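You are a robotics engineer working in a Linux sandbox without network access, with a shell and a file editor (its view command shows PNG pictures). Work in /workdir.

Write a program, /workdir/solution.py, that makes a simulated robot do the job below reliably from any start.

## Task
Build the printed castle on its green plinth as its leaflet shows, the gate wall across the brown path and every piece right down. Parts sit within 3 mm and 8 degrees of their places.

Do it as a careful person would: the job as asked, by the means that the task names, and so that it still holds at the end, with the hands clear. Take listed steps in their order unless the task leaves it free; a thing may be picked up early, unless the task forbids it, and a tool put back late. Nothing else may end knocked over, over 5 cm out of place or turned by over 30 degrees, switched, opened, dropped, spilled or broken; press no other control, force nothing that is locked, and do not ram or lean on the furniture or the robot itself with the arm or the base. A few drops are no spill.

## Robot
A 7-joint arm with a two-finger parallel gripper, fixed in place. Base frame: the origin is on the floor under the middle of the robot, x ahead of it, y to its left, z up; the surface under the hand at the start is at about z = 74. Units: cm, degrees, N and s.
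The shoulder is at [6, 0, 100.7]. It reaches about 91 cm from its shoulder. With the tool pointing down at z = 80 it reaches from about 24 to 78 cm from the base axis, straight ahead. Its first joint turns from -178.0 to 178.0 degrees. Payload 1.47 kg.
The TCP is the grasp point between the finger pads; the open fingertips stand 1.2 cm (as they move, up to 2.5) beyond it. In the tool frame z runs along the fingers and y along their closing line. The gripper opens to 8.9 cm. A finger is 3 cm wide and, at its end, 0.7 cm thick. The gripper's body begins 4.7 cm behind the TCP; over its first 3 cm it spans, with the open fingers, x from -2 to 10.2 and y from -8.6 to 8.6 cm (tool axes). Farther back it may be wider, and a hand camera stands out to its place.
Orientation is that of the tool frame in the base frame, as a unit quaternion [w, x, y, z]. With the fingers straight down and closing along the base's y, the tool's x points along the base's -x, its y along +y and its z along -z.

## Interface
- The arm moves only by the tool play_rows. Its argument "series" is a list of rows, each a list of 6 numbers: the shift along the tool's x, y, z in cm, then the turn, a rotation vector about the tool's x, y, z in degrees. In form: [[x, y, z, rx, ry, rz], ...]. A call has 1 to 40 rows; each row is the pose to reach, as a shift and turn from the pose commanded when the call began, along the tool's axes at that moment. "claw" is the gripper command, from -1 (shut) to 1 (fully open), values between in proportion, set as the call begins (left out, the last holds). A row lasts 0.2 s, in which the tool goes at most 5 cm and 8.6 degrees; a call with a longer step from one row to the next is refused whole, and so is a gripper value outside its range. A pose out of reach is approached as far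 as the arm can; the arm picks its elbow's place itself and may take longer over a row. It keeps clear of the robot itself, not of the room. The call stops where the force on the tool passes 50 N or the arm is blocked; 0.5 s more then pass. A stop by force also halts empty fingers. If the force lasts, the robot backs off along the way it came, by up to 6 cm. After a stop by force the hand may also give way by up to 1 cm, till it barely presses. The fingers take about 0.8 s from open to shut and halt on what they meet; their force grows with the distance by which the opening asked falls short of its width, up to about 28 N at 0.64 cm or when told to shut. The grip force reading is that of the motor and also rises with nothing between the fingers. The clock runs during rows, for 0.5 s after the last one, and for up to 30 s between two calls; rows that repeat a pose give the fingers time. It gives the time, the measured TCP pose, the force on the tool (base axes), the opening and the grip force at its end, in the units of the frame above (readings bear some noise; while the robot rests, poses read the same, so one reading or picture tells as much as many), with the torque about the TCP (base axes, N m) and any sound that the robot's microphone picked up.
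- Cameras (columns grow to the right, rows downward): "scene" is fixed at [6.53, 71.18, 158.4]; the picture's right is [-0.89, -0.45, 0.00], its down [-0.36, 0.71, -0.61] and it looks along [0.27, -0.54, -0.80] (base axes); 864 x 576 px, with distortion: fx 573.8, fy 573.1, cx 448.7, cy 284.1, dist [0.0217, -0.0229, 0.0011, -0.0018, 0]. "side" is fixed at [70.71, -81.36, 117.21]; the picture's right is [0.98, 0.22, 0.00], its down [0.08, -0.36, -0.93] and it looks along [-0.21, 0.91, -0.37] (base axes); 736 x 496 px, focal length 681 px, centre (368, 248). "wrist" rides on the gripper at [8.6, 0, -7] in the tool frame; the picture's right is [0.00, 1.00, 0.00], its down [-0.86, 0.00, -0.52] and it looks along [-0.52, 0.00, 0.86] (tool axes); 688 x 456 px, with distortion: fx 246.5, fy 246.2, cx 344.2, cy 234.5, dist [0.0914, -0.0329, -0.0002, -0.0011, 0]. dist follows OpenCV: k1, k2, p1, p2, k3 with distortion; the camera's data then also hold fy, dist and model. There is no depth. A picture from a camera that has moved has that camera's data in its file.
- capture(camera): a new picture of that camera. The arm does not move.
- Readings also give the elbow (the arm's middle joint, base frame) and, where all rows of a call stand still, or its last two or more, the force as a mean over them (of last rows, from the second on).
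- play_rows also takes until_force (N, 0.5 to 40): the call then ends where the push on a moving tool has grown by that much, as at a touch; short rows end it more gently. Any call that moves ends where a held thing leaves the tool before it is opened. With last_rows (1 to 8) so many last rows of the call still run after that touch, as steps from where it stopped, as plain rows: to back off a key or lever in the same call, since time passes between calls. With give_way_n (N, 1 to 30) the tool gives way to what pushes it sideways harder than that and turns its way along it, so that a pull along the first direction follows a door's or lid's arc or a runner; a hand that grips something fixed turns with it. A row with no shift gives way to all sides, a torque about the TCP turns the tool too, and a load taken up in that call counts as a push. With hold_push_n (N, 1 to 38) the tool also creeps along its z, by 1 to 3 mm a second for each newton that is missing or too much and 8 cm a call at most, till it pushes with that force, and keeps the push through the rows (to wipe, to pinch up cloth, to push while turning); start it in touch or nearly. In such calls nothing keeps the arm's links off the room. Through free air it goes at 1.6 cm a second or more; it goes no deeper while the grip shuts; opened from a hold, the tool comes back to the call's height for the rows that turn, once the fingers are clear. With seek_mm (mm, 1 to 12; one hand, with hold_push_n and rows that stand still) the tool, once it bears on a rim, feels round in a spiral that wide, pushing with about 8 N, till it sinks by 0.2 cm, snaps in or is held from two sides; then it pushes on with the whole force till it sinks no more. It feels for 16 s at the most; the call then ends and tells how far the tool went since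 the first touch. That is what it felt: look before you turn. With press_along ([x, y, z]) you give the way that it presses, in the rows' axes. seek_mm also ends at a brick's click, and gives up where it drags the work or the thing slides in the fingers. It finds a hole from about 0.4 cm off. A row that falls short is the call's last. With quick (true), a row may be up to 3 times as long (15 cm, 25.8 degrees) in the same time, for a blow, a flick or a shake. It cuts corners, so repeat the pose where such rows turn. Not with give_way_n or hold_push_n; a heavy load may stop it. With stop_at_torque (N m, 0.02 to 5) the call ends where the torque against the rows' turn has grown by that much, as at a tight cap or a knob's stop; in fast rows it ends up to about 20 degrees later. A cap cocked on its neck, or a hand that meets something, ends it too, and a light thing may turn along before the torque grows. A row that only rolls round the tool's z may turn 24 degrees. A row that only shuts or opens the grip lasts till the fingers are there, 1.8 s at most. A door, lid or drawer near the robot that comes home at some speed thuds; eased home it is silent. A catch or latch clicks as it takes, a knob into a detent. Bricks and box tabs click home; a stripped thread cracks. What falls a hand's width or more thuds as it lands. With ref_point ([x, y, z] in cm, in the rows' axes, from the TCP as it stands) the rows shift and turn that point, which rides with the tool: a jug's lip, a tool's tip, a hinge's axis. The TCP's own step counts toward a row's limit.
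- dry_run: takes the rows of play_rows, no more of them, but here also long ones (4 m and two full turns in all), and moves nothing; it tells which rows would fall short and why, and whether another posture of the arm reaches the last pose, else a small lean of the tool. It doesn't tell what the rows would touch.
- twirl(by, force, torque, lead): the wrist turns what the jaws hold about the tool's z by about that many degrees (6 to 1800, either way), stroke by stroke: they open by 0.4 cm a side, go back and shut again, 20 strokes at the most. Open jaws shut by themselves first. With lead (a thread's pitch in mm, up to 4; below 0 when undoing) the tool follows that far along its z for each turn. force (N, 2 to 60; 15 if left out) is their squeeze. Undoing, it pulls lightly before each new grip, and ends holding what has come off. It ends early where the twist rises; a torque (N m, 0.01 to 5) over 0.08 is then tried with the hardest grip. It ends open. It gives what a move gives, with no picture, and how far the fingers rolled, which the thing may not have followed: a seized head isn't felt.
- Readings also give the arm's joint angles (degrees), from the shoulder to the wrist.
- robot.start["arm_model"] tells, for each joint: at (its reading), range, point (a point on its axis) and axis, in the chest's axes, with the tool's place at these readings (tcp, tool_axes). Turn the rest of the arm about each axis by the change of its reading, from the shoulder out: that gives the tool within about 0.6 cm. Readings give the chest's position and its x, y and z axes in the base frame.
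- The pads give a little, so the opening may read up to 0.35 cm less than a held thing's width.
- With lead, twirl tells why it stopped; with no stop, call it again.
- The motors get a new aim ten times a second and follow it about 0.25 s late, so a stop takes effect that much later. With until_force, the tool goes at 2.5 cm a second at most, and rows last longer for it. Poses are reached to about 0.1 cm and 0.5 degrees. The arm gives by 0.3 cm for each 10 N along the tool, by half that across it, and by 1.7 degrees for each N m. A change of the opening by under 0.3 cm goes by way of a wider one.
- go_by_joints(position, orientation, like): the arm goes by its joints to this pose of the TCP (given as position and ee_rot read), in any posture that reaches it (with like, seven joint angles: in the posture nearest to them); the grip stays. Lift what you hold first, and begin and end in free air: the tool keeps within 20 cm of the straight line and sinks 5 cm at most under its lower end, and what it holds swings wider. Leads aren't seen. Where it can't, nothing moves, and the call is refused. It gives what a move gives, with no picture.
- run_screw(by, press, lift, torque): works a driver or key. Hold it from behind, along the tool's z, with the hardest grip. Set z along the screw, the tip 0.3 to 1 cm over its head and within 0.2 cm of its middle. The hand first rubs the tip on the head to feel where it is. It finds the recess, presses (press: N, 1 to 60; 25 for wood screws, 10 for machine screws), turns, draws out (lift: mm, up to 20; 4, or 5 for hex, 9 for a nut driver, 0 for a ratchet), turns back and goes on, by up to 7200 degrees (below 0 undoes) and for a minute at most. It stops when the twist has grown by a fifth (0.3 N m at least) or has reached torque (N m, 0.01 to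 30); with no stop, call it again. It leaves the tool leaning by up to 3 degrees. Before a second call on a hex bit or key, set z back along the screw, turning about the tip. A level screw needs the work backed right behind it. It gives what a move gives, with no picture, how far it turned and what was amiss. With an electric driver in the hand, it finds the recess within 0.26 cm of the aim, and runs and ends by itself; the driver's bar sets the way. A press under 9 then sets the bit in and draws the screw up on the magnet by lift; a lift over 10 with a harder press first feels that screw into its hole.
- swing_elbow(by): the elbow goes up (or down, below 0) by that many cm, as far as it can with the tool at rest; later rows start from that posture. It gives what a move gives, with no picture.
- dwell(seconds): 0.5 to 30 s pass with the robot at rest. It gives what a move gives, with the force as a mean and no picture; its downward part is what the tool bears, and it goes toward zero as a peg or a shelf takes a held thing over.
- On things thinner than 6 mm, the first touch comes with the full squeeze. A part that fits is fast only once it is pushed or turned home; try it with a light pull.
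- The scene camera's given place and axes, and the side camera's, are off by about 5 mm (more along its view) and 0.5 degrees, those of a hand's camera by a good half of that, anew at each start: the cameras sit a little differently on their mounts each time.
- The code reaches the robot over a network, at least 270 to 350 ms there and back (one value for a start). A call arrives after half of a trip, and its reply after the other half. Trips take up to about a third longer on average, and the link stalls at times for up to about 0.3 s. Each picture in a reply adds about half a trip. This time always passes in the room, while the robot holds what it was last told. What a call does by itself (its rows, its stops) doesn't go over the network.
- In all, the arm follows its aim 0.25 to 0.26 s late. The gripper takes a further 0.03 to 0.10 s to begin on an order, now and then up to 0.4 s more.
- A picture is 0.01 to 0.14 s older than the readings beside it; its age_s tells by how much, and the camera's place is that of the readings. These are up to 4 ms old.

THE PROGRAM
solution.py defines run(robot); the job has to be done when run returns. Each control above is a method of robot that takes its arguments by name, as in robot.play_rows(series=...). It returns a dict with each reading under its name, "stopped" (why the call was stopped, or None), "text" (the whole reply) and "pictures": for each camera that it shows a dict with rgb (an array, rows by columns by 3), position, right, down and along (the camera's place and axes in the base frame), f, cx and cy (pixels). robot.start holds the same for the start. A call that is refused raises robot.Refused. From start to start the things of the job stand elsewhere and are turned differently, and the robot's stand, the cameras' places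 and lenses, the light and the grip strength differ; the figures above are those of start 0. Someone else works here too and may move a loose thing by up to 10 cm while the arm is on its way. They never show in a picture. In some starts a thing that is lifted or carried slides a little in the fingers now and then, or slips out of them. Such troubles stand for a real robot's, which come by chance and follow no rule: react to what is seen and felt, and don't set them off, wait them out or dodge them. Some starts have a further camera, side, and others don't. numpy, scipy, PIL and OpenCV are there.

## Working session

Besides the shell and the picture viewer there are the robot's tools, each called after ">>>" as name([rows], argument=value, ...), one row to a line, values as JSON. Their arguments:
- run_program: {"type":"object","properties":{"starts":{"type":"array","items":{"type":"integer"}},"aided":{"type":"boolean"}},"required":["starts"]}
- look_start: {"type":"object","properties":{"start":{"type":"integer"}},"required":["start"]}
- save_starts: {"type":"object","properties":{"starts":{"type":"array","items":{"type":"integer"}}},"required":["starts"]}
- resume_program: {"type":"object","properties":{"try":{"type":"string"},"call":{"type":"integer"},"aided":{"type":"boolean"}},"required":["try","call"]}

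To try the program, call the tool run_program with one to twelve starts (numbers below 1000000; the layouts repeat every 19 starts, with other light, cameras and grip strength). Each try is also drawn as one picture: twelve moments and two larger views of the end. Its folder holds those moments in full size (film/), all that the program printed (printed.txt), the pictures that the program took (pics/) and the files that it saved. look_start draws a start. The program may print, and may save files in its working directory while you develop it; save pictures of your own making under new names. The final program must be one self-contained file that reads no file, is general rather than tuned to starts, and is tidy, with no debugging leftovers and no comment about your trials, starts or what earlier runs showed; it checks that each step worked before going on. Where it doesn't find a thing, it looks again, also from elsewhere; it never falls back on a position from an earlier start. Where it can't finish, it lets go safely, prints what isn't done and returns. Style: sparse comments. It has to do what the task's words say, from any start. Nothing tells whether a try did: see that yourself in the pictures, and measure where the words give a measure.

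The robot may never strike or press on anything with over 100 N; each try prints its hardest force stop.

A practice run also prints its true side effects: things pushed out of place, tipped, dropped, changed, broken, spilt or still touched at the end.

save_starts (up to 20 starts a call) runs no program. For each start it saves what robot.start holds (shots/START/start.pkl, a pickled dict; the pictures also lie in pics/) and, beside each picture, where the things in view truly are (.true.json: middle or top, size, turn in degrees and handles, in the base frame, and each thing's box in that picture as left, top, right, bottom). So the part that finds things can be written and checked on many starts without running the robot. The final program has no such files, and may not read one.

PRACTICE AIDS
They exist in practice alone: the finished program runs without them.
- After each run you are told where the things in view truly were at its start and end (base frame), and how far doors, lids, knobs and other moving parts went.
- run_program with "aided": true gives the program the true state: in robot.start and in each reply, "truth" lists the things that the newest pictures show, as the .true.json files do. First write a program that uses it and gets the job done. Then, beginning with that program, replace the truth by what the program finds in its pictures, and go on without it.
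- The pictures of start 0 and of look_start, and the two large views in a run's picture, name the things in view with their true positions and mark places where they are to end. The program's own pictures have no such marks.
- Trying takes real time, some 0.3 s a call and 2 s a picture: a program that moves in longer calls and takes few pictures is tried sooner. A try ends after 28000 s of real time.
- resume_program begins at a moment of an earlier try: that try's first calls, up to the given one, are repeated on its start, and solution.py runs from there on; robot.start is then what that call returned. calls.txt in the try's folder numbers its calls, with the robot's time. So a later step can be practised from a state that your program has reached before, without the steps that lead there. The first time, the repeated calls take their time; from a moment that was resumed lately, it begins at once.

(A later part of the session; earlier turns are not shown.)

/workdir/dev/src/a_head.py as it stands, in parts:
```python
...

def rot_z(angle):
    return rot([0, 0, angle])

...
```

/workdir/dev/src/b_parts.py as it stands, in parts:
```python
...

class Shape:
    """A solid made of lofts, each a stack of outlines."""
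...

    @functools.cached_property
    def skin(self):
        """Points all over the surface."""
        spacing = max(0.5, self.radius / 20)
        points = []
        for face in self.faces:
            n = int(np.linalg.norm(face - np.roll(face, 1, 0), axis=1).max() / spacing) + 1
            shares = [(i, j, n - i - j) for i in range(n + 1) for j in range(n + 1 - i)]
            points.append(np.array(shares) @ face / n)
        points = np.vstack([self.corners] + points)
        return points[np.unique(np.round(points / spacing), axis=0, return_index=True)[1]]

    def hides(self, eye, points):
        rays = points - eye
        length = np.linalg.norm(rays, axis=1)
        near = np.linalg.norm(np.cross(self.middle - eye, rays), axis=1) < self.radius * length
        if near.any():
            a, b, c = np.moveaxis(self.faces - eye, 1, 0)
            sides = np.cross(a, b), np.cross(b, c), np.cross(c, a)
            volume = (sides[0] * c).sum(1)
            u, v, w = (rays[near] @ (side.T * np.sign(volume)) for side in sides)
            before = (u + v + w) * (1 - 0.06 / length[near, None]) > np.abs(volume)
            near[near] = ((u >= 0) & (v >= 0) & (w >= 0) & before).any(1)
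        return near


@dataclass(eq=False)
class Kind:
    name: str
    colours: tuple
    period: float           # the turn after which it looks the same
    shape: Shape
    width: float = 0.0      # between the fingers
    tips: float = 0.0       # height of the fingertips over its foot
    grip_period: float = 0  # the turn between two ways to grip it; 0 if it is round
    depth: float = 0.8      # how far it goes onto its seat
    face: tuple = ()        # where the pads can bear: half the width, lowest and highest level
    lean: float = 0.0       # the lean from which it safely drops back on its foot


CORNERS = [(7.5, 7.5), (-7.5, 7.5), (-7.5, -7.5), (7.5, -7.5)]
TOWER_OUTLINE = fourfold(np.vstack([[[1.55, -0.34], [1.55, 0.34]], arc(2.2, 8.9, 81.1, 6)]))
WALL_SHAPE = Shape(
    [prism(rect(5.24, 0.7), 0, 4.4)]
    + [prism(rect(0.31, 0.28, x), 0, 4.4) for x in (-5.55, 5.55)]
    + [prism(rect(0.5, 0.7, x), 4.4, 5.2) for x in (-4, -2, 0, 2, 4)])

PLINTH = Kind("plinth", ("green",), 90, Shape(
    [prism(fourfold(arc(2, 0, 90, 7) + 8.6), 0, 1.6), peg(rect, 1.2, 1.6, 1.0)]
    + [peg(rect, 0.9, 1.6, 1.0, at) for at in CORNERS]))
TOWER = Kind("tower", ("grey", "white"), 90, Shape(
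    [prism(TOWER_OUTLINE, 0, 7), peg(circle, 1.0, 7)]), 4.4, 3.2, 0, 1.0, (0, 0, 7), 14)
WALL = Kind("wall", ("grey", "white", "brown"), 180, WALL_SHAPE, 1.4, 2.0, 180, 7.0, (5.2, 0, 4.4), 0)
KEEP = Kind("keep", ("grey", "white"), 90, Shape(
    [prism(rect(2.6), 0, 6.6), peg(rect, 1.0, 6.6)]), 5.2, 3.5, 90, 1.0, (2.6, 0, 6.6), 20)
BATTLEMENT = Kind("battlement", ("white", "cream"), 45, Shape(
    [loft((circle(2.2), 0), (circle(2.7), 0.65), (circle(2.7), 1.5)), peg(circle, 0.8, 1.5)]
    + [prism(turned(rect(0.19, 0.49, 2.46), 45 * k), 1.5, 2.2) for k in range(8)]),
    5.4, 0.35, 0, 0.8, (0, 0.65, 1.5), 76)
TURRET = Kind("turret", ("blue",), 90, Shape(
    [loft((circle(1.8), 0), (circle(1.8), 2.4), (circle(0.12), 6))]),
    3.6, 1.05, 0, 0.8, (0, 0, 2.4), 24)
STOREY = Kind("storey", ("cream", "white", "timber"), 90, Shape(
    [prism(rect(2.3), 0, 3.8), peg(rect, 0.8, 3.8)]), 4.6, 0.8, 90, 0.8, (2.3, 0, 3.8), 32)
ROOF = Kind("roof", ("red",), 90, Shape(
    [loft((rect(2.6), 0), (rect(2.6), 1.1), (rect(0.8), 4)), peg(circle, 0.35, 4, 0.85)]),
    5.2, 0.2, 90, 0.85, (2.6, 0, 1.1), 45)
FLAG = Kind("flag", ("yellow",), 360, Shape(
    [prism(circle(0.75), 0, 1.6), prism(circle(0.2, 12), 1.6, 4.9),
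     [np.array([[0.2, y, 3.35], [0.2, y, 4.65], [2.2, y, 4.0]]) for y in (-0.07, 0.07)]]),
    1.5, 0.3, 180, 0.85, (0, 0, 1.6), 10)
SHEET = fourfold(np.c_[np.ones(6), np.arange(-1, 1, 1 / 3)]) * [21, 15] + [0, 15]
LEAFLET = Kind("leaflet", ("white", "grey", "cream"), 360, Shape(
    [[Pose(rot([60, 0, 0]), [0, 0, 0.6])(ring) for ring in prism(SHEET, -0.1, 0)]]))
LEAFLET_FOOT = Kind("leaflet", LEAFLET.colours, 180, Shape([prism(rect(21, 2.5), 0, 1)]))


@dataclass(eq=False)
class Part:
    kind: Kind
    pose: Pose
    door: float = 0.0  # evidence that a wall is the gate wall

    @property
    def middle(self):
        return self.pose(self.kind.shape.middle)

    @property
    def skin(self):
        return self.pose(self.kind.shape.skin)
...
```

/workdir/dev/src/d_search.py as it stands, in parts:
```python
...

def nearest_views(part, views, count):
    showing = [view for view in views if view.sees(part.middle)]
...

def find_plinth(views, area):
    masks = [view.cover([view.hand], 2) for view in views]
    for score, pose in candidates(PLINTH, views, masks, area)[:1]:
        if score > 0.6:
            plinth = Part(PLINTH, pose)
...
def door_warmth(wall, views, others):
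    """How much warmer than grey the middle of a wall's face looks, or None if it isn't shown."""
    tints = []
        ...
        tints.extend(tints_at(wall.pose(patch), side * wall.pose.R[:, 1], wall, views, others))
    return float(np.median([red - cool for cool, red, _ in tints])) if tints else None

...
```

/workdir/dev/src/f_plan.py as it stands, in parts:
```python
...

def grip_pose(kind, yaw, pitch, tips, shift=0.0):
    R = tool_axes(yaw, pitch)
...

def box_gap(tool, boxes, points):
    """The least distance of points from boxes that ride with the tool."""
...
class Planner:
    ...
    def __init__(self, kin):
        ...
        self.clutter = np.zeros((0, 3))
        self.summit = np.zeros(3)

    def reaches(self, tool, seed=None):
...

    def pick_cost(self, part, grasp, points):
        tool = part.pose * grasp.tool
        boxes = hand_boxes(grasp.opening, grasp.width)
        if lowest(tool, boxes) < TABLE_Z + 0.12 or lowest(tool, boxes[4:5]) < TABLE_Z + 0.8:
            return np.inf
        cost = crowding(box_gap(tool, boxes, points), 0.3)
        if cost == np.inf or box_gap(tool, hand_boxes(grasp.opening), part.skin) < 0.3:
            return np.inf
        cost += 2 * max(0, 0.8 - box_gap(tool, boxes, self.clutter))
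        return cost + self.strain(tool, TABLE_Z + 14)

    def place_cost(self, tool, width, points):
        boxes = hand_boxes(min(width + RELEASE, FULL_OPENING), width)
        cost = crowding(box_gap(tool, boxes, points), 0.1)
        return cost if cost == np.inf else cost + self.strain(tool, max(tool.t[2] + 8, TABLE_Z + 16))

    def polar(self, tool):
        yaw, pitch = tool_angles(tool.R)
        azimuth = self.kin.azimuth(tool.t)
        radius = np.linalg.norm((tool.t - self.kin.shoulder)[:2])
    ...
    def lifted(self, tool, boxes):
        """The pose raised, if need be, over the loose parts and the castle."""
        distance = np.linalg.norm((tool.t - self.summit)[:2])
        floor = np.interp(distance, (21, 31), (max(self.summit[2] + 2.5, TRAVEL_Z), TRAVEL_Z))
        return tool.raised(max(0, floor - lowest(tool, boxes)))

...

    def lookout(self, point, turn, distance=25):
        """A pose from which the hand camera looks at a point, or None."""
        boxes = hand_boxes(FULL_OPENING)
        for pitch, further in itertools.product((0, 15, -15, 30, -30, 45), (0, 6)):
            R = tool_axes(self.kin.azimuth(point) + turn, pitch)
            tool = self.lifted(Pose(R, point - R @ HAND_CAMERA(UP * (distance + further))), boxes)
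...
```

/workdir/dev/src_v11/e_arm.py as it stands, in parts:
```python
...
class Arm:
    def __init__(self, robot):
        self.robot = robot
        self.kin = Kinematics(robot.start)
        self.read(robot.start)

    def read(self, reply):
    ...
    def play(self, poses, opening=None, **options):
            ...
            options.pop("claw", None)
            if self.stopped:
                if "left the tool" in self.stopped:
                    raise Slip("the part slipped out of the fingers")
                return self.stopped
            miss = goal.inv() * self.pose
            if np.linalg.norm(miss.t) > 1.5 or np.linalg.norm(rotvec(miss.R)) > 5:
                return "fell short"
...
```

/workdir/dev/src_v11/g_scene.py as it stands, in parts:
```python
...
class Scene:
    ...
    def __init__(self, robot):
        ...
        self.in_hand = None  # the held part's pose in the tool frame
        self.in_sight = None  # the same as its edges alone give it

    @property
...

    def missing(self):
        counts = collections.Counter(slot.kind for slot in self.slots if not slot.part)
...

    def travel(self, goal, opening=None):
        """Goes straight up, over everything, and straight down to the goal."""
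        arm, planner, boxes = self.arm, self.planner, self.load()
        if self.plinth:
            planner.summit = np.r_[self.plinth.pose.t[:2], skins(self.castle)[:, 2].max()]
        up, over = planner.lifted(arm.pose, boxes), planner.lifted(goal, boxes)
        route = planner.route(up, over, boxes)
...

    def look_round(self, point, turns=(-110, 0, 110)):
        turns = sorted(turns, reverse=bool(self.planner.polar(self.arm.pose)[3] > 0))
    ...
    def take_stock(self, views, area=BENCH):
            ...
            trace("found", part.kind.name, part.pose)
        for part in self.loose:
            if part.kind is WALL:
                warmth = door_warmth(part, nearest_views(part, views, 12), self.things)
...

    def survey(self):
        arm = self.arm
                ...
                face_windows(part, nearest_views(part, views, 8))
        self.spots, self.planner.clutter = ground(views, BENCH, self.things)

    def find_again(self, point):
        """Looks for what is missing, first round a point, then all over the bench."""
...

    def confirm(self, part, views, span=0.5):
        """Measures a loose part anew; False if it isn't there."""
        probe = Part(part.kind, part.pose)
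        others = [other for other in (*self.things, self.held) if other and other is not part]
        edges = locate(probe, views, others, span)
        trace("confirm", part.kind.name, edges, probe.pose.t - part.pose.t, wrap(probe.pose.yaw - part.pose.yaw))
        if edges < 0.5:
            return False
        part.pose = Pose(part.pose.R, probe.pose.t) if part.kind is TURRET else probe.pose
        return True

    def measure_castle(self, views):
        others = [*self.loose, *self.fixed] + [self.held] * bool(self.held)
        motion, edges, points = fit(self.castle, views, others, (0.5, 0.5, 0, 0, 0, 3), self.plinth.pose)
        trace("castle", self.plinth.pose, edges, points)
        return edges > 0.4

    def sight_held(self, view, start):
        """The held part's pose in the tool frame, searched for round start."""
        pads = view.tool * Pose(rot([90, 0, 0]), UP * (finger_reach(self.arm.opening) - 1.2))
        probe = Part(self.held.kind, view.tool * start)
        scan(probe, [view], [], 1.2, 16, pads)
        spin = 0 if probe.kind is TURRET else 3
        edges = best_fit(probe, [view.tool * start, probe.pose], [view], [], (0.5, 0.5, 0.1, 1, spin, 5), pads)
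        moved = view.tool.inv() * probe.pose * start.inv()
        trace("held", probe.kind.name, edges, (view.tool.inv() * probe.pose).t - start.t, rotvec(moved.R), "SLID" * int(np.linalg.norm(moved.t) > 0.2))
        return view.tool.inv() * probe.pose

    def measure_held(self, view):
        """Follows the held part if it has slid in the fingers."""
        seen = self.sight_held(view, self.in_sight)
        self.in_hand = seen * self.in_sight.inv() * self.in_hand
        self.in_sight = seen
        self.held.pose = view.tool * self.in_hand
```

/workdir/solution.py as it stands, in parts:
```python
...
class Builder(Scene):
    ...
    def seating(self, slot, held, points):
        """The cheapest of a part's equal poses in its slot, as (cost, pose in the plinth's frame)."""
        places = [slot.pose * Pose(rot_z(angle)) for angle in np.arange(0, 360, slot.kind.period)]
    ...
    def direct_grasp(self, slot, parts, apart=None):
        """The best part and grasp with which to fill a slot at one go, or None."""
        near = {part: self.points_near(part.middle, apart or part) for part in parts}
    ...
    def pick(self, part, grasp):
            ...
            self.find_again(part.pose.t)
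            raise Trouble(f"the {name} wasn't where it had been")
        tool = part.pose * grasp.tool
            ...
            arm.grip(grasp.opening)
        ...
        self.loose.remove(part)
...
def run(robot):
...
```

View /workdir/v/m1.png

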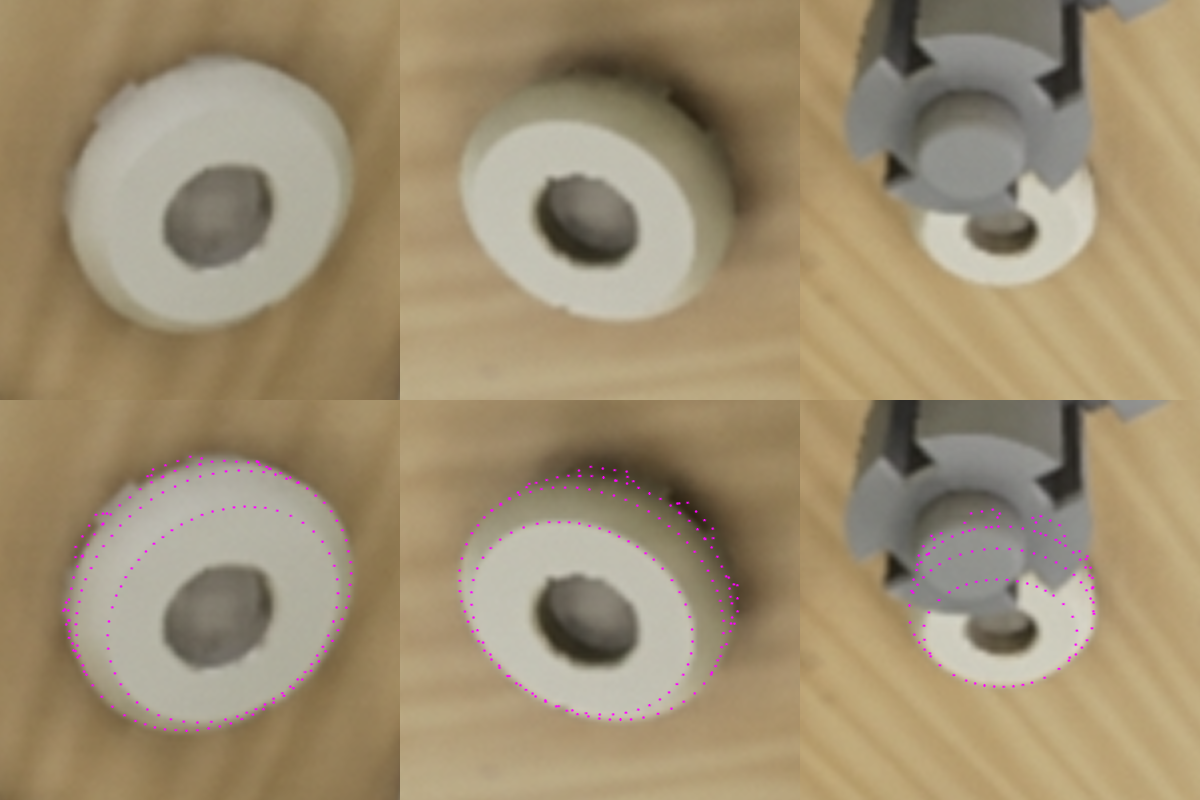

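```bash
cd /workdir; cat > dev/ed.py <<'E'
def sub(f, a, b, n=1):
    p='/workdir/dev/src/'+f; s=open(p).read(); assert s.count(a)>=1, (f,a); open(p,'w').write(s.replace(a,b) if n==0 else s.replace(a,b,n))
def between(f, a, b, new):
    p='/workdir/dev/src/'+f; s=open(p).read(); i=s.index(a); j=s.index(b,i) if b else len(s); open(p,'w').write(s[:i]+new+s[j:])
E
python3 - <<'E'
exec(open('/workdir/dev/ed.py').read())
sub('b_parts.py','class Shape:','''def socket(outline):
    return prism(outline, 0, 0.01)


class Shape:''')
between('b_parts.py','TOWER = Kind(','SHEET =','''TOWER = Kind(
    "tower", ("grey", "white"), 90,
    Shape([prism(TOWER_OUTLINE, 0, 7), peg(circle, 1.0, 7), socket(rect(1.0))]),
    width=4.4, tips=3.2, depth=1.0, face=(0, 0, 7), lean=14)
WALL = Kind(
    "wall", ("grey", "white", "brown"), 180,
    Shape([prism(rect(5.24, 0.7), 0, 4.4)]
          + [prism(rect(0.31, 0.28, x), 0, 4.4) for x in (-5.55, 5.55)]
          + [prism(rect(0.5, 0.7, x), 4.4, 5.2) for x in (-4, -2, 0, 2, 4)]),
    width=1.4, tips=2.0, grip_period=180, depth=7.0, face=(5.2, 0, 4.4))
KEEP = Kind(
    "keep", ("grey", "white"), 90,
    Shape([prism(rect(2.6), 0, 6.6), peg(rect, 1.0, 6.6), socket(rect(1.3))]),
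    width=5.2, tips=3.5, grip_period=90, depth=1.0, face=(2.6, 0, 6.6), lean=20)
BATTLEMENT = Kind(
    "battlement", ("white", "cream"), 45,
    Shape([loft((circle(2.2), 0), (circle(2.7), 0.65), (circle(2.7), 1.5)),
           peg(circle, 0.8, 1.5), socket(circle(1.1))]
          + [prism(turned(rect(0.19, 0.49, 2.46), 45 * k), 1.5, 2.2) for k in range(8)]),
    width=5.4, tips=0.35, face=(0, 0.65, 1.5), lean=76)
TURRET = Kind(
    "turret", ("blue",), 90,
    Shape([loft((circle(1.8), 0), (circle(1.8), 2.4), (circle(0.12), 6)), socket(circle(0.9))]),
    width=3.6, tips=1.05, face=(0, 0, 2.4), lean=24)
STOREY = Kind(
    "storey", ("cream", "white", "timber"), 90,
    Shape([prism(rect(2.3), 0, 3.8), peg(rect, 0.8, 3.8), socket(rect(1.1))]),
    width=4.6, tips=0.8, grip_period=90, face=(2.3, 0, 3.8), lean=32)
ROOF = Kind(
    "roof", ("red",), 90,
    Shape([loft((rect(2.6), 0), (rect(2.6), 1.1), (rect(0.8), 4)),
           peg(circle, 0.35, 4, 0.85), socket(rect(0.9))]),
    width=5.2, tips=0.2, grip_period=90, depth=0.85, face=(2.6, 0, 1.1), lean=45)
FLAG = Kind(
    "flag", ("yellow",), 360,
    Shape([prism(circle(0.75), 0, 1.6), prism(circle(0.2, 12), 1.6, 4.9),
           [np.array([[0.2, y, 3.35], [0.2, y, 4.65], [2.2, y, 4.0]]) for y in (-0.07, 0.07)]]),
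    width=1.5, tips=0.3, grip_period=180, depth=0.85, face=(0, 0, 1.6), lean=10)
''')
between('b_parts.py','WALL_SHAPE =','\nPLINTH =','')
sub('b_parts.py','''PLINTH = Kind("plinth", ("green",), 90, Shape(
    [prism(fourfold(arc(2, 0, 90, 7) + 8.6), 0, 1.6), peg(rect, 1.2, 1.6, 1.0)]
    + [peg(rect, 0.9, 1.6, 1.0, at) for at in CORNERS]))''','''PLINTH = Kind(
    "plinth", ("green",), 90,
    Shape([prism(fourfold(arc(2, 0, 90, 7) + 8.6), 0, 1.6), peg(rect, 1.2, 1.6, 1.0)]
          + [peg(rect, 0.9, 1.6, 1.0, at) for at in CORNERS]))''')
sub('a_head.py','''def rot_z(''','''def angle_of(R):
    return float(np.linalg.norm(rotvec(R)))


def rot_z(''')

# arm
sub('e_arm.py','''        self.kin = Kinematics(robot.start)
''','''        self.kin = Kinematics(robot.start)
        self.holding = 0.0  # the opening at which the fingers took hold
''')
sub('e_arm.py','''            if self.stopped:
                if "left the tool" in self.stopped:
                    raise Slip("the part slipped out of the fingers")
                return self.stopped
''','''            if self.holding and (self.opening < min(self.holding / 2, self.holding - 0.8)
                                 or "left the tool" in (self.stopped or "")):
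                self.holding = 0.0
                raise Slip("a part slipped out of the fingers")
            if self.stopped:
                return self.stopped
''')
sub('e_arm.py','np.linalg.norm(rotvec(miss.R)) > 5','angle_of(miss.R) > 5')

# planner
between('f_plan.py','@dataclass\nclass Grasp','def grip_pose','''@dataclass(eq=False)
class Grasp:
    tool: Pose      # in the part's frame, as the hand comes down
    held: Pose      # the same once the fingers have shut and squared the part up
    width: float
    opening: float
    cost: float
    skew: float = 0.0  # how far askew the part may stay, held by its corners

    def way_in(self, part):
        """The steepest direction from which the fingers pass the part's sides."""
        axis = part.pose.R @ self.held.R[:, 1]
        return unit(UP - axis * axis[2])


@dataclass(eq=False)
class Move:
    """A way to set a part down elsewhere; the poses are those over the origin."""
    grasp: Grasp
    cost: float
    left: int = 0          # moves still needed after it to make the part stand
    released: Pose = Pose()
    settled: Pose = Pose()


''')
between('f_plan.py','@functools.cache\ndef fetching_grasps','def box_gap','''@functools.cache
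def fetching_moves(kind):
    """Moves, also with leaning and skewed grasps, that bring a standing part nearer."""
    moves = []
    skews = (0, -15, 15, -30, 30) if kind.grip_period else (0,)
    rolls = (0, -15, 15, -30, 30) if kind is WALL else (0,)
    shifts = (0, -3, 3) if kind is WALL else (0,)
    for yaw, pitch, skew, roll, shift in itertools.product(
            np.arange(0, 360, kind.grip_period or 15), range(-40, 60, 10), skews, rolls, shifts):
        tips = kind.tips + abs(roll) / 30
        held = grip_pose(kind, yaw, pitch, tips, shift)
        pivot = Pose(None, [shift, -np.sign(roll) * kind.width / 2, 0])
        tool = pivot * Pose(rot_z(skew) @ rot([roll, 0, 0])) * pivot.inv() * held
        opening = min(kind.width + 1.8 + abs(skew) / 14 + abs(roll) / 6, FULL_OPENING)
        cost = abs(pitch) / 25 + abs(skew) / 12 + abs(roll) / 10 + abs(shift) / 3
        moves.append(Move(Grasp(tool, held, kind.width, opening, cost, abs(skew) * (kind is not WALL)), cost))
    return moves


def pinches(kind, up):
    """Ways to close on a part: axes with y across it, its width, and points midway between the pads."""
    half, low, high = kind.face
    shares = np.indices((11, 11)).reshape(2, -1) / 10
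    face = np.c_[half * (2 * shares[0] - 1), 0 * shares[0], low + (high - low) * shares[1]]
    spins = np.arange(0, 360, kind.grip_period) if half else heading(up) + np.arange(0, 360, 30)
    ways = [(rot_z(spin), kind.width, face @ rot_z(spin).T) for spin in spins]
    if kind is WALL:
        face = np.c_[9 * shares[0] - 4.5, 1.4 * shares[1] - 0.7, 0 * shares[0] + 2.6]
        ways += [(rot([side, 0, 0]), 5.2, face) for side in (90, -90)]
    return [way for way in ways if abs(way[0][:, 1] @ up) < 0.72]


def fingerings(kind, R, width, face):
    """Grasps with the tool's axes R that cover enough of a face."""
    middle = face.mean(0)
    x, _, z = ((face - middle) @ R).T
    for dx, dz in itertools.product(np.arange(-6, 7) * min(0.8, 0.3 + np.ptp(x) / 10),
                                    np.arange(z.min() + 0.35, z.max() + 2, 0.25 + np.ptp(z) / 25)):
        margin = np.minimum(np.minimum(1.5 - abs(x - dx), dz - z), 3.4 - (dz - z))
        if margin.max() > 0.33:
            lever = np.hypot(x[margin > 0].mean(), z[margin > 0].mean())
            spread = np.hypot(x[margin > 0].std(), z[margin > 0].std())
            tool = Pose(R, middle + R @ [dx, 0, dz - finger_reach(width)])
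            cost = 3 * max(0, 1 - margin.max()) + lever * (0.15 + 0.25 / (spread + 0.2))
            yield Grasp(tool, tool, width, width + 1.8, cost)


def landings(kind, grasp, targets):
    """Moves that turn a gripped part about the closing line till a target direction points up."""
    boxes = hand_boxes(grasp.width + RELEASE, grasp.width)

    def lying(pitch):
        part = Part(kind, Pose(tool_axes(0, pitch) @ grasp.held.R.T))
        return part.pose.shifted(-np.r_[part.middle[:2], part.levels[0]])

    for left, target in targets:
        x, _, z = target @ grasp.held.R
        level = np.degrees(np.arctan2(x, -z))
        leans = np.linspace(0, kind.lean, 1 + int(kind.lean / 7)) if left == 0 else [0]
        for lean in leans:
            pitch = level - np.sign(level) * lean
            if -56 < pitch < 71 and lean <= abs(level):
                released = lying(pitch)
                tool = released * grasp.held
                drop = max(0, 0.15 - lowest(tool, boxes))
                if drop <= 0.9 * (kind is FLAG) and lowest(tool, boxes[8:]) > 0.8:
                    cost = abs(pitch / 45) ** 3 + 3 * (lean / (kind.lean + 1)) ** 2 + 3 * drop
                    yield Move(grasp, grasp.cost + cost + 8 * left, left, released.raised(drop), lying(level))


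@functools.cache
def righting_moves(kind, up):
    """Moves that bring a fallen part nearer to standing; up is the vertical in its own frame."""
    up, moves = unit(np.array(up)), []
    lie = Part(kind, Pose(swing(up, UP)))
    for axes, width, face in pinches(kind, up):
        side, across = axes[:, 0], axes[:, 1]
        down = unit(across * (across @ up) - up)
        targets = [(2, -down)] + [(0, UP)] * int(abs(across[2]) < 0.5)
        targets += [(1, side), (1, -side)] * (kind not in (BATTLEMENT, ROOF))
        boxes = hand_boxes(width + 1.8, width)
        for pitch in range(-50, 66, 8):
            R = np.c_[np.cross(across, down), across, down] @ rot([0, pitch, 0])
            for grasp in fingerings(kind, R, width, face):
                tool = lie.pose * grasp.tool
                if lowest(tool, boxes) > lie.levels[0] + 0.13:
                    grasp.cost += abs(pitch / 45) ** 3 + 4 * abs(across @ up)
                    moves += landings(kind, grasp, targets)
    return moves


def moves_for(part):
    if part.standing:
        return fetching_moves(part.kind)
    return righting_moves(part.kind, tuple(np.round(part.pose.R[2], 2)))


''')
sub('f_plan.py','''        self.summit = np.zeros(3)
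''','''        self.peaks = []     # the tops of what stands higher than a loose part
        self.failures = []  # tool poses at which a grasp went wrong
''')
between('f_plan.py','    def pick_cost','    def place_cost','''    def pick_cost(self, part, grasp, points):
        tool = part.pose * grasp.tool
        boxes = hand_boxes(grasp.opening, grasp.width)
        if lowest(tool, boxes) < TABLE_Z + 0.1 or lowest(tool, boxes[[4, 9, 11, 12, 13]]) < TABLE_Z + 0.8:
            return np.inf
        cost = 0
        for height in (0, 2, 4.5) if not part.standing else (0,):
            cost = max(cost, crowding(box_gap(tool.shifted(grasp.way_in(part) * height), boxes, points),
                                      0.3 if part.standing else 0.15))
            if cost == np.inf:
                return cost
        if box_gap(tool, hand_boxes(grasp.opening), part.skin) < 0.3:
            return np.inf
        cost += 2 * max(0, 0.8 - box_gap(tool, boxes, self.clutter))
        cost += 3 * sum(np.linalg.norm(tool.t - failure.t) < 2.5 and angle_of(tool.R @ failure.R.T) < 20
                        for failure in self.failures)
        return cost + self.strain(tool, TABLE_Z + 14)

''')
sub('f_plan.py','''        distance = np.linalg.norm((tool.t - self.summit)[:2])
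        floor = np.interp(distance, (21, 31), (max(self.summit[2] + 2.5, TRAVEL_Z), TRAVEL_Z))
''','''        floor = max([TRAVEL_Z] + [np.interp(np.linalg.norm((tool.t - peak)[:2]), (21, 31),
                                            (peak[2] + 2.5, TRAVEL_Z)) for peak in self.peaks])
''')
sub('f_plan.py','''    def lookout(self, point, turn, distance=25):''','''    def lookout(self, point, turn, distance, steep=0):''')
sub('f_plan.py','''        for pitch, further in itertools.product((0, 15, -15, 30, -30, 45), (0, 6)):
''','''        pitches = sorted((0, 15, -15, 30, -30, 45), key=lambda pitch: abs(pitch - steep))
        for pitch, further in itertools.product(pitches, (0, 6)):
''')

# scene
sub('g_scene.py','''        self.in_sight = None  # the same as its edges alone give it
''','''        self.in_sight = None  # the same as its edges alone give it
''')
sub('g_scene.py','''    def missing(self):''','''    def others(self, part):
        return [thing for thing in (*self.things, self.held) if thing and thing is not part]

    def missing(self):''')
sub('g_scene.py','''    def travel(self, goal, opening=None):''','''    def note_peaks(self):
        groups = [self.castle] * bool(self.plinth) + [[part] for part in self.loose]
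        peaks = [np.r_[group[0].middle[:2], max(part.levels[1] for part in group)] for group in groups]
        self.planner.peaks = [peak for peak in peaks if peak[2] > TRAVEL_Z - 2.1]

    def travel(self, goal, opening=None):''')
sub('g_scene.py','''        if self.plinth:
            planner.summit = np.r_[self.plinth.pose.t[:2], skins(self.castle)[:, 2].max()]
''','''        self.note_peaks()
''')
between('g_scene.py','    def look_round','    def survey','''    def look_round(self, point, turns=(-110, 0, 110), distance=25, top=False):
        self.note_peaks()
        turns = sorted(turns, reverse=bool(self.planner.polar(self.arm.pose)[3] > 0))
        poses = [self.planner.lookout(point, turn, distance) for turn in turns]
        poses[len(turns) // 2:0] = [self.planner.lookout(point, 0, distance, 30)] * top
        return self.views_from(poses)

    def note(self, part, views):
        """Takes a part that has been found into the stock."""
        if part.kind is WALL:
            part.door = door_warmth(part, nearest_views(part, views, 12), self.things)
        if part.kind is TURRET and part.pose.tilt < 5:
            face_windows(part, nearest_views(part, views, 8))
        trace("found", part.kind.name, part.pose, part.door)
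        for slot in self.slots:
            if slot.kind is part.kind and not slot.part and fits(part, self.plinth.pose * slot.pose):
                slot.part = part
                return
        self.loose.append(part)

    def take_stock(self, views):
        for part in find(self.missing(), views, BENCH, self.things):
            self.note(part, views)

''')
between('g_scene.py','''        for part in self.loose:
            if part.kind is TURRET:''','        self.spots, self.planner.clutter','')
between('g_scene.py','    def find_again',None,'''    def confirm(self, part, views, span=0.5):
        """Measures a loose part anew; False if it isn't there."""
        probe = Part(part.kind, part.pose)
        edges = locate(probe, views, self.others(part), span)
        trace("confirm", part.kind.name, edges, probe.pose.t - part.pose.t, wrap(probe.pose.yaw - part.pose.yaw))
        if edges < (0.5 if part.standing else 0.42):
            return False
        round_one = part.kind is TURRET and part.standing
        part.pose = Pose(part.pose.R, probe.pose.t) if round_one else probe.pose
        return True

    def stays(self, part, views):
        """Whether the views show a part at its pose; None if they hardly show that place."""
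        probe = Part(part.kind, part.pose)
        _, edges, points = fit([probe], views, self.others(part), (0.3, 0.3, 0.3, 2, 2, 4),
                               Pose(part.pose.R, part.middle), (3,) + FINE)
        trace("stays", part.kind.name, edges, points, probe.pose.t - part.pose.t, rotvec(probe.pose.R @ part.pose.R.T))
        return None if points < 50 else bool(edges > 0.5 and fits(probe, part.pose))

    def measure_castle(self, views, support=None):
        """Follows small shifts of the castle; False if it isn't where it was."""
        castle, start = self.castle, self.plinth.pose
        others = [thing for thing in self.others(None) if thing not in castle]
        motion, _, _ = fit(castle, views, others, (0.5, 0.5, 0, 0, 0, 3), start, emphasis={support: 4})
        _, edges, points = fit([self.plinth], views, castle + others, (0,) * 6, reaches=(1.5,))
        trace("castle", self.plinth.pose, edges, points)
        if edges < 0.45:
            self.shift_castle(motion.inv())
        return edges >= 0.45

    def shift_castle(self, motion):
        for part in self.castle:
            part.pose = motion * part.pose

    def follow_castle(self, views):
        """Measures the castle, and looks for it nearby if it has been moved."""
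        if self.measure_castle(views):
            return
        old = self.plinth.pose
        found = find_plinth(views, old.t[:2] + np.array([[-25], [25]]), 0.35)
        if found:
            turn = path_side(found, views, [])
            yaw = old.yaw + wrap(found.pose.yaw - old.yaw, 90) if turn is None else found.pose.yaw + turn
            self.shift_castle(flat(*found.pose.t, yaw) * old.inv())
        if not self.measure_castle(views):
            raise Trouble("the plinth isn't where it was")

    def review(self, views):
        """Forgets the parts that the views show to be gone from their places."""
        def close(part):
            return [view for view in nearest_views(part, views, 6)
                    if np.linalg.norm(view.camera.t - part.middle) < 42]

        if len(close(self.plinth)) > 1:
            self.follow_castle(close(self.plinth))
            carried = []
            for slot in reversed(self.slots):
                if slot.part:
                    loaded = any(np.allclose(slot.pose.t[:2], top.pose.t[:2]) for top in carried)
                    if loaded or self.stays(slot.part, close(slot.part)) is not False:
                        carried.append(slot)
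                    else:
                        trace("NOTE gone", slot.name, slot.part.pose)
                        slot.part = None
        self.loose = [part for part in self.loose
                      if len(close(part)) < 2 or self.stays(part, close(part)) is not False]

    def recover(self, views, area):
        for kind in list(self.missing().elements()):
            if part := find_fallen(kind, views, area, self.things):
                self.note(part, views)

    def look_over(self, point):
        """Checks all things round a point, and looks further and further for those that are gone."""
        views = self.look_round(point, top=True)
        self.review(views)
        self.recover(views, point[:2] + np.array([[-22], [22]]))
        if self.missing():
            views += self.look_round(self.plinth.pose.t, (-150, -55, 55, 150), top=True)
            self.review(views)
            points = np.array([point[:2], self.plinth.pose.t[:2]])
            self.recover(views, np.array([points.min(0) - 24, points.max(0) + 24]))
        for first, last in ((-50, 100), (-100, 150)):
            if self.missing():
                views += self.sweep(first, last, 8)
                self.take_stock(views)
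                self.recover(views, BENCH)

    def sight_held(self, view, start):
        """The held part's pose in the tool frame, searched for round start; None if it isn't seen."""
        pads = view.tool * Pose(rot([90, 0, 0]), UP * (finger_reach(self.arm.opening) - 1.2))
        probe = Part(self.held.kind, view.tool * start)
        scan(probe, [view], self.castle, 1.2, 16, pads)
        spin = 0 if probe.kind is TURRET else 3
        edges = best_fit(probe, [view.tool * start, probe.pose], [view], self.castle,
                         (0.5, 0.5, 0.1, 1, spin, 5), pads)
        moved = view.tool.inv() * probe.pose * start.inv()
        trace("held", probe.kind.name, edges, (view.tool.inv() * probe.pose).t - start.t, rotvec(moved.R), "SLID" * int(np.linalg.norm(moved.t) > 0.2))
        return view.tool.inv() * probe.pose if edges > 0.5 else None

    def measure_held(self, view):
        """Follows the held part if it has slid in the fingers; False if it can't be made out."""
        seen = self.sight_held(view, self.in_sight)
        if seen:
            self.in_hand = seen * self.in_sight.inv() * self.in_hand
            self.in_sight = seen
            self.held.pose = view.tool * self.in_hand
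        return seen is not None


''')
sub('d_search.py','def find_plinth(views, area):','def find_plinth(views, area, least=0.6):')
sub('d_search.py','if score > 0.6:','if score > least:')
sub('d_search.py','''"""How much warmer than grey the middle of a wall's face looks, or None if it isn't shown."""''','''"""How warm in colour the middle of a wall's face looks: above zero for the gate's door."""''')
sub('d_search.py','if tints else None','if tints else 0.0')
sub('d_search.py','def nearest_views(','''def fits(part, pose):
    """Whether a part is at a pose, but for small errors and turns that don't show."""
    error = pose.inv() * part.pose
    return (np.linalg.norm(error.t) < 0.3 and error.tilt < 4
            and abs(wrap(error.yaw, part.kind.period)) < 7)


def nearest_views(''')
E
cat > dev/src/h_build.py <<'E'
# ---------------------------------------------------------------- building

# Where a part that doesn't go down is tried next, in the plinth's frame.
NUDGES = [(0, 0), (0, 0), (0.2, 0), (-0.1, 0.17), (-0.1, -0.17), (-0.28, 0), (0.14, 0.24), (0.14, -0.24)]


class Builder(Scene):
    def __init__(self, robot):
        super().__init__(robot)
        self.doubt = None  # a point round which things may not be as they were

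    def points_near(self, point, apart=None, things=None):
        points = skins(thing for thing in things or self.things if thing is not apart)
        return points[np.linalg.norm(points - point, axis=1) < 36]

    def seating(self, slot, held, points):
        """The cheapest of a part's equal poses in its slot, as (cost, pose in the plinth's frame)."""
        places = [slot.pose * Pose(rot_z(angle)) for angle in np.arange(0, 360, slot.kind.period)]
        return min(((self.planner.place_cost(self.plinth.pose * place * held, slot.kind.width, points), place)
                    for place in places), key=lambda option: option[0])

    def direct_grasp(self, slot, parts, apart=None):
        """The best part and grasp with which to fill a slot at one go, or None."""
        near = {part: self.points_near(part.middle, apart or part) for part in parts}
        at_seat = {part: self.points_near(self.plinth.pose(slot.pose.t), apart or part) for part in parts}
        items = [(grasp.cost + np.linalg.norm(part.middle - self.plinth.middle) / 8, (part, grasp))
                 for part in parts for grasp in building_grasps(slot.kind)]
        return next(cheapest(items, lambda part, grasp: self.planner.pick_cost(part, grasp, near[part]),
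                             lambda part, grasp: self.seating(slot, grasp.held, at_seat[part])[0]), None)

    def choices(self, slot):
        parts = sorted((part for part in self.loose if part.kind is slot.kind), key=lambda part: part.door)
        if slot.kind is WALL and any(other.gate and not other.part for other in self.slots):
            return parts[-1:] if slot.gate else parts[:-1]
        return parts

    def pick(self, part, grasp):
        arm, name = self.arm, part.kind.name
        tool, way = part.pose * grasp.tool, grasp.way_in(part)
        clear = way * (part.levels[1] + 2.5 - lowest(tool, hand_boxes(grasp.opening, grasp.width)))
        self.planner.failures.append(tool)
        self.travel(tool.shifted(clear), grasp.opening)
        self.doubt = part.middle
        if not self.confirm(part, [self.look()]):
            self.loose.remove(part)
            raise Trouble(f"the {name} wasn't where it had been")
        tool = part.pose * grasp.tool
        if np.linalg.norm((tool.t + clear - arm.pose.t)[:2]) > 0.3:
            arm.move(tool.shifted(clear))
        if arm.move(tool, until_force=5) or not self.confirm(part, [self.look()]):
            arm.move(arm.pose.shifted(clear))
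            raise Trouble(f"the fingers didn't get round the {name}")
        trace("miss", (part.pose * grasp.tool).local(arm.pose.t))
        before = arm.pose.inv() * part.pose
        arm.grip(0.0)
        if not -0.6 < arm.opening - grasp.width < 0.4 + grasp.width * np.radians(grasp.skew):
            arm.grip(grasp.opening)
            arm.move(arm.pose.shifted(clear))
            raise Trouble(f"the fingers didn't get hold of the {name}")
        self.planner.failures.pop()
        self.loose.remove(part)
        self.held, arm.holding = part, arm.opening
        self.in_hand = grasp.held.inv().shifted((before.t - grasp.tool.inv().t) * [1, 0, 1])
        view = self.look()
        if grasp.skew:
            scan(part, [view], [], 0.3, grasp.skew)
        frame = Pose(rot_z(tool_angles(view.tool.R)[0]), part.middle)
        spin = 0 if part.kind is TURRET else 3
        motion, edges, _ = fit([part], [view], self.things, (0.2, 0.05, 0.02, 0.3, 0.3, spin), frame, (3, 3) + FINE)
        trace("gripped", edges, (view.tool.inv() * part.pose).t - self.in_hand.t, rotvec(motion.R))
        if edges > 0.5:
            self.in_hand = view.tool.inv() * part.pose
        self.in_sight = self.sight_held(view, self.in_hand) or self.in_hand
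        self.doubt = None

    def release(self):
        self.held, self.arm.holding = None, 0.0
        self.arm.grip(min(self.arm.opening + RELEASE, FULL_OPENING))

    def lower(self, goal):
        """Lowers the held part, pushing harder if it halts early; True if it went right down."""
        for force in (4, 8, 12):
            self.arm.move(goal.raised(-0.1 - 0.03 * force), until_force=force)
            trace("push", force, self.arm.pose.t - goal.t, self.arm.force)
            if self.arm.pose.t[2] < goal.t[2] + 0.15:
                break
        return self.arm.pose.t[2] < goal.t[2] + 0.35

    def seat(self, slot):
        arm, part, kind = self.arm, self.held, slot.kind
        _, place = self.seating(slot, self.in_hand.inv(), self.points_near(self.plinth.pose(slot.pose.t)))
        support = max((other for other in self.castle
                       if np.linalg.norm((other.pose.t - self.plinth.pose(place.t))[:2]) < 1),
                      key=lambda other: other.levels[1], default=None)

        def goal():
            return self.plinth.pose * place * self.in_hand.inv()

        def lined_up(views):
            if not (self.measure_held(views[-1]) and self.measure_castle(views, support)):
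                raise Trouble(f"the {slot.name} can't be lined up with its seat")
            error = (self.plinth.pose * place).inv() * part.pose
            trace("error", error.t, rotvec(error.R))
            return np.hypot(*error.t[:2]) < 0.08 and angle_of(error.R) < 1.0

        self.note_peaks()
        self.travel(self.planner.lifted(goal().raised(kind.depth + 2.5), self.load()))
        self.doubt = self.plinth.pose.t
        above = self.look()
        lined_up([above])
        for nudge in NUDGES:
            for _ in range(4):
                arm.move(goal().raised(kind.depth + 0.4), step=CARRY_STEP)
                if lined_up([above, self.look()]):
                    break
            shift = self.plinth.pose.R[:, :2] @ nudge
            if any(nudge):
                arm.move(arm.pose.shifted(shift))
            if self.lower(goal().shifted(shift)):
                break
            trace("NOTE stuck", slot.name, nudge)
            arm.move(arm.pose.at_height(goal().t[2] + kind.depth + 0.4), step=1.0)
        else:
            raise Trouble(f"the {slot.name} doesn't go down")
        part.pose, slot.part = self.plinth.pose * place, part
        self.release()
        arm.move(arm.pose.raised(0.5), arm.pose.raised(kind.depth + 4))
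        if self.stays(part, [self.look()]):
            self.doubt = None
        else:
            trace("NOTE doubt", slot.name)

    def set_downs(self, part, move):
        """Places (as turns about the vertical and shifts) with room for a move, best first."""
        planner = self.planner
        points = skins(thing for thing in self.things if thing is not part)
        room = cKDTree(points[:, :2]).query(self.spots[:, :2])[0] - part.kind.shape.radius
        radius = np.linalg.norm((self.spots - planner.kin.shoulder)[:, :2], axis=1)
        costs = abs(radius - 50) / 6 - np.minimum(room, 7) + np.linalg.norm(self.spots - part.pose.t, axis=1) / 30
        costs[room < 1] = np.inf
        items = []
        while len(items) < 200 and costs.min() < np.inf:
            spot = self.spots[costs.argmin()]
            items += [(costs.min(), (flat(*spot, yaw),)) for yaw in range(0, 360, 20)]
            costs[np.linalg.norm(self.spots - spot, axis=1) < 5] = np.inf
        tool = move.released * move.grasp.held
        return cheapest(items, lambda place: planner.place_cost(place * tool, move.grasp.width, points))

    def put_down(self, pose, settled):
        arm, part = self.arm, self.held
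        self.travel((pose * self.in_hand.inv()).raised(2))
        self.measure_held(self.look())
        arm.move((pose * self.in_hand.inv()).raised(0.6))
        arm.move((pose * self.in_hand.inv()).raised(-0.5), until_force=2.5)
        part.pose = settled
        self.loose.append(part)
        self.release()

    def options(self, parts, things=None, apart=None):
        """Moves for which the hand can grip one of the parts, best first."""
        near = {part: self.points_near(part.middle, apart or part, things) for part in parts}
        pick_cost = functools.cache(lambda part, grasp: self.planner.pick_cost(part, grasp, near[part]))
        return cheapest([(move.cost, (part, move)) for part in parts for move in moves_for(part)],
                        lambda part, move: pick_cost(part, move.grasp))

    def leads_on(self, part, move, place):
        """Whether the next step could be taken with a part after a move."""
        then = Part(part.kind, place * move.settled)
        if move.left == 0:
            slot = next(slot for slot in self.slots if slot.kind is part.kind and not slot.part)
            return self.direct_grasp(slot, [then], part)
        return any(later.left < move.left
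                   for _, _, later in itertools.islice(self.options([then], apart=part), 1))

    def shift(self, parts):
        """Sets one of the parts down where, and how, it is better to work with; False if it can't."""
        tried, fallback = collections.Counter(), None
        for _, part, move in itertools.islice(self.options(parts), 3000):
            sort = part, move.left, round(tool_angles((move.released * move.grasp.held).R)[1] / 15)
            tried[sort] += 1
            if tried[sort] <= 2:
                for _, place in itertools.islice(self.set_downs(part, move), 12):
                    if self.leads_on(part, move, place):
                        return self.carry_out(part, move, place)
                    fallback = fallback or (part, move, place)
            if len(tried) > 8:
                break
        return bool(fallback) and self.carry_out(*fallback)

    def carry_out(self, part, move, place):
        trace("NOTE move", part.kind.name, part.pose, move.left, move.cost, tool_angles((part.pose * move.grasp.tool).R), tool_angles((place * move.released * move.grasp.held).R), place * move.released)
        fallen = not part.standing
        self.pick(part, move.grasp)
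        self.put_down(place * move.released, place * move.settled)
        if fallen:
            self.loose.remove(part)
            self.arm.move(self.arm.pose.raised(0.5), self.arm.pose.raised(part.kind.shape.radius + 5))
            self.planner.peaks.append(part.middle + UP * part.kind.shape.radius)
            self.doubt = part.middle
        return True

    def set_aside(self):
        """Puts the held part on a free spot of the bench."""
        part = Part(self.held.kind, self.arm.pose * self.in_hand)
        part.pose = Pose(swing(part.pose.R[:, 2], UP) @ part.pose.R if part.pose.tilt < 35 else part.pose.R)
        rest = part.pose.shifted(-np.r_[part.middle[:2], part.levels[0]])
        grasp = Grasp(self.in_hand.inv(), self.in_hand.inv(), self.arm.opening, self.arm.opening, 0)
        for _, place in self.set_downs(self.held, Move(grasp, 0, 0, rest, rest)):
            return self.put_down(place * rest, place * rest)
        raise Trouble("there is no room on the bench")

    def hemmed_in(self):
        """A loose part that the growing castle would put out of reach, or None."""
        for part in self.loose:
            if np.linalg.norm(part.middle - self.plinth.middle) < 32:
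                index = max(n for n, slot in enumerate(self.slots) if slot.kind is part.kind)
                coming = [Part(slot.kind, self.plinth.pose * slot.pose) for slot in self.slots[:index]]
                now, later = (next(self.options([part], [self.plinth, *self.fixed, *more]), [np.inf])[0]
                              for more in (self.castle, coming))
                if later > max(now + 2, 4.5):
                    return part
        return None

    def free(self, parts):
        """Moves one of the parts or, failing that, a neighbour that is in the way."""
        if self.shift(parts):
            return
        for other in sorted(self.loose, key=lambda other: np.linalg.norm(other.middle - parts[0].middle))[:4]:
            rest = [thing for thing in self.things if thing is not other]
            if other not in parts and any(self.options(parts, rest)) and self.shift([other]):
                return
        raise Trouble(f"the {parts[0].kind.name} can't be gripped")

    def fill(self, slot):
        if slot is self.slots[0] and (part := self.hemmed_in()) and self.shift([part]):
            return
        plan = self.direct_grasp(slot, self.choices(slot))
        if not plan:
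            return self.free(self.choices(slot))
        cost, part, grasp = plan
        trace("STEP", slot.name, cost, part.pose, tool_angles(grasp.held.R), grasp.opening)
        self.pick(part, grasp)
        self.seat(slot)

    def step(self):
        """Does what comes next; True once the castle stands and has been looked over."""
        slot = next((slot for slot in self.slots if not slot.part), None)
        if self.held:
            self.set_aside()
        elif self.doubt is not None or self.missing():
            point, self.doubt = self.plinth.pose.t if self.doubt is None else self.doubt, None
            self.look_over(point)
            if self.missing():
                raise Trouble(f"the {next(iter(self.missing())).name} isn't to be seen")
        elif fallen := [part for part in self.loose if not part.standing]:
            self.free(fallen)
        elif slot:
            self.fill(slot)
        else:
            self.look_over(self.plinth.pose.t)
            return all(slot.part for slot in self.slots)
        return False

    def build(self):
        if not self.plinth:
            self.survey()
        most, patience = 0, 0
        while patience < 24:
            dump(self)
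            try:
                if self.step():
                    return
            except Slip:
                trace("TROUBLE slip", self.held.kind.name, self.arm.pose * self.in_hand)
                self.doubt = (self.arm.pose * self.in_hand).at_height(TABLE_Z).t
                self.held = None
            except Trouble as trouble:
                trace("TROUBLE", trouble)
                patience += 3
            placed = len(self.castle)
            most, patience = max(most, placed), 0 if placed > most else patience + 1
        raise Trouble("no progress")


def run(robot):
    builder = Builder(robot)
    restore(builder)
    try:
        builder.build()
    except (Trouble, SystemExit) as trouble:
        print("Not done:", trouble)
E
cat > /tmp/t11.py <<'E'
exec(open('/workdir/dev/lib.py').read())
cases=[(TOWER,(1,0,0)),(TOWER,(0,0,-1)),(WALL,(0,1,0)),(WALL,(1,0,0)),(WALL,(0,0,-1)),(KEEP,(1,0,0)),(KEEP,(0,0,-1)),(BATTLEMENT,(0,0,-1)),(BATTLEMENT,(1,0,0)),(TURRET,(1,0,0)),(TURRET,(.91,0,-.42)),(STOREY,(1,0,0)),(STOREY,(0,0,-1)),(ROOF,(.85,0,-.53)),(FLAG,(-.34,.94,0))]
for k,u in cases:
    t=time.time(); ms=righting_moves(k,u)
    lie=Pose(swing(unit(np.array(u,float)),UP))
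    print(k.name,u,len(ms),'%.1fs'%(time.time()-t), collections.Counter(m.left for m in ms))
    for left in (0,1,2):
        for m in sorted((m for m in ms if m.left==left),key=lambda m:m.cost)[:1]:
            print('    ',left,'cost %.1f'%(m.cost-8*left),'g %.1f'%m.grasp.cost,'pick %.0f'%tool_angles((lie*m.grasp.tool).R)[1],'place %.0f'%tool_angles((m.released*m.grasp.held).R)[1],'tilt %.0f'%m.released.tilt,'drop %.2f'%Part(k,m.released).levels[0], m.grasp.tool(UP*finger_reach(m.grasp.width)))
E
OMP_NUM_THREADS=1 python3 /tmp/t11.py
```

```text
tower (1, 0, 0) 3338 0.8s Counter({2: 1300, 1: 1300, 0: 738})
     0 cost 2.0 g 0.8 pick -42 place 48 tilt 0 drop 0.00 [-0.79  0.    2.78]
     1 cost 0.0 g 0.0 pick -2 place -2 tilt 90 drop 0.00 [-1.01  0.    3.46]
     2 cost 0.0 g 0.0 pick -2 place -2 tilt 90 drop 0.00 [-1.01  0.    3.46]
tower (0, 0, -1) 0 0.9s Counter()
wall (0, 1, 0) 690 0.3s Counter({2: 528, 1: 162})
     1 cost 3.3 g 1.8 pick 38 place -52 tilt 90 drop 0.00 [0.71 0.4  2.6 ]
     2 cost 0.1 g 0.1 pick -2 place -2 tilt 90 drop 0.00 [-0.02 -0.45  2.6 ]
wall (1, 0, 0) 14339 1.8s Counter({2: 6928, 1: 6928, 0: 483})
     0 cost 2.2 g 1.0 pick -42 place 48 tilt 0 drop 0.00 [-0.82  0.    1.46]
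     1 cost 0.0 g 0.0 pick -2 place -2 tilt 90 drop 0.00 [-1.79  0.    2.14]
     2 cost 0.0 g 0.0 pick -2 place -2 tilt 90 drop 0.00 [-1.79  0.    2.14]
wall (0, 0, -1) 0 0.3s Counter()
keep (1, 0, 0) 7472 1.0s Counter({2: 2766, 1: 2766, 0: 1940})
     0 cost 2.1 g 1.2 pick 46 place -44 tilt 0 drop 0.00 [-0.99  0.    2.27]
     1 cost 0.0 g 0.0 pick -10 place -10 tilt 90 drop 0.00 [-1.7  0.   3. ]
     2 cost 0.0 g 0.0 pick -10 place -10 tilt 90 drop 0.00 [-1.7  0.   3. ]
keep (0, 0, -1) 0 0.6s Counter()
battlement (0, 0, -1) 0 0.8s Counter()
battlement (1, 0, 0) 7585 1.2s Counter({0: 5817, 2: 1768})
     0 cost 1.0 g 0.3 pick 30 place -30 tilt 30 drop 0.00 [-1.19  0.    1.25]
     2 cost 0.0 g 0.0 pick -2 place -2 tilt 90 drop 0.00 [-1.06  0.    0.27]
turret (1, 0, 0) 2426 0.7s Counter({2: 972, 1: 972, 0: 482})
     0 cost 2.0 g 0.5 pick -34 place 48 tilt 8 drop 0.00 [-0.77  0.    1.28]
     1 cost 0.0 g 0.0 pick -2 place -2 tilt 90 drop 0.00 [-1.07  0.    1.16]
     2 cost 0.0 g 0.0 pick -2 place -2 tilt 90 drop 0.00 [-1.07  0.    1.16]
turret (0.91, 0, -0.42) 2798 0.8s Counter({2: 1722, 1: 999, 0: 77})
     0 cost 4.1 g 0.9 pick -42 place 57 tilt 16 drop 0.00 [-0.95  0.    1.46]
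     1 cost 0.0 g 0.0 pick 14 place -11 tilt 90 drop 0.00 [-0.91  0.    1.37]
     2 cost 0.0 g 0.0 pick -2 place -2 tilt 115 drop 0.00 [-0.95  0.    1.6 ]
storey (1, 0, 0) 6349 0.9s Counter({0: 2325, 2: 2012, 1: 2012})
     0 cost 1.8 g 0.9 pick -42 place 40 tilt 8 drop 0.00 [-0.95  0.    1.05]
     1 cost 0.1 g 0.1 pick 6 place 6 tilt 90 drop 0.00 [-1.89  0.    2.1 ]
     2 cost 0.1 g 0.1 pick 6 place 6 tilt 90 drop 0.00 [-1.89  0.    2.1 ]
storey (0, 0, -1) 0 0.5s Counter()
roof (0.85, 0, -0.53) 3040 0.7s Counter({2: 1804, 0: 1236})
     0 cost 3.7 g 1.0 pick -42 place 50 tilt 30 drop 0.00 [-1.09  0.    1.37]
     2 cost 0.0 g 0.0 pick 6 place 6 tilt 122 drop 0.00 [-1.41  0.    1.93]
flag (-0.34, 0.94, 0) 311 0.4s Counter({2: 148, 1: 148, 0: 15})
     0 cost 5.7 g 5.1 pick 62 place -28 tilt 0 drop 0.09 [-0.28  0.78  0.76]
     1 cost 1.2 g 1.2 pick -2 place -2 tilt 90 drop 0.00 [ 0.2  -0.54  0.78]
     2 cost 1.2 g 1.2 pick -2 place -2 tilt 90 drop 0.00 [ 0.2  -0.54  0.78]
```

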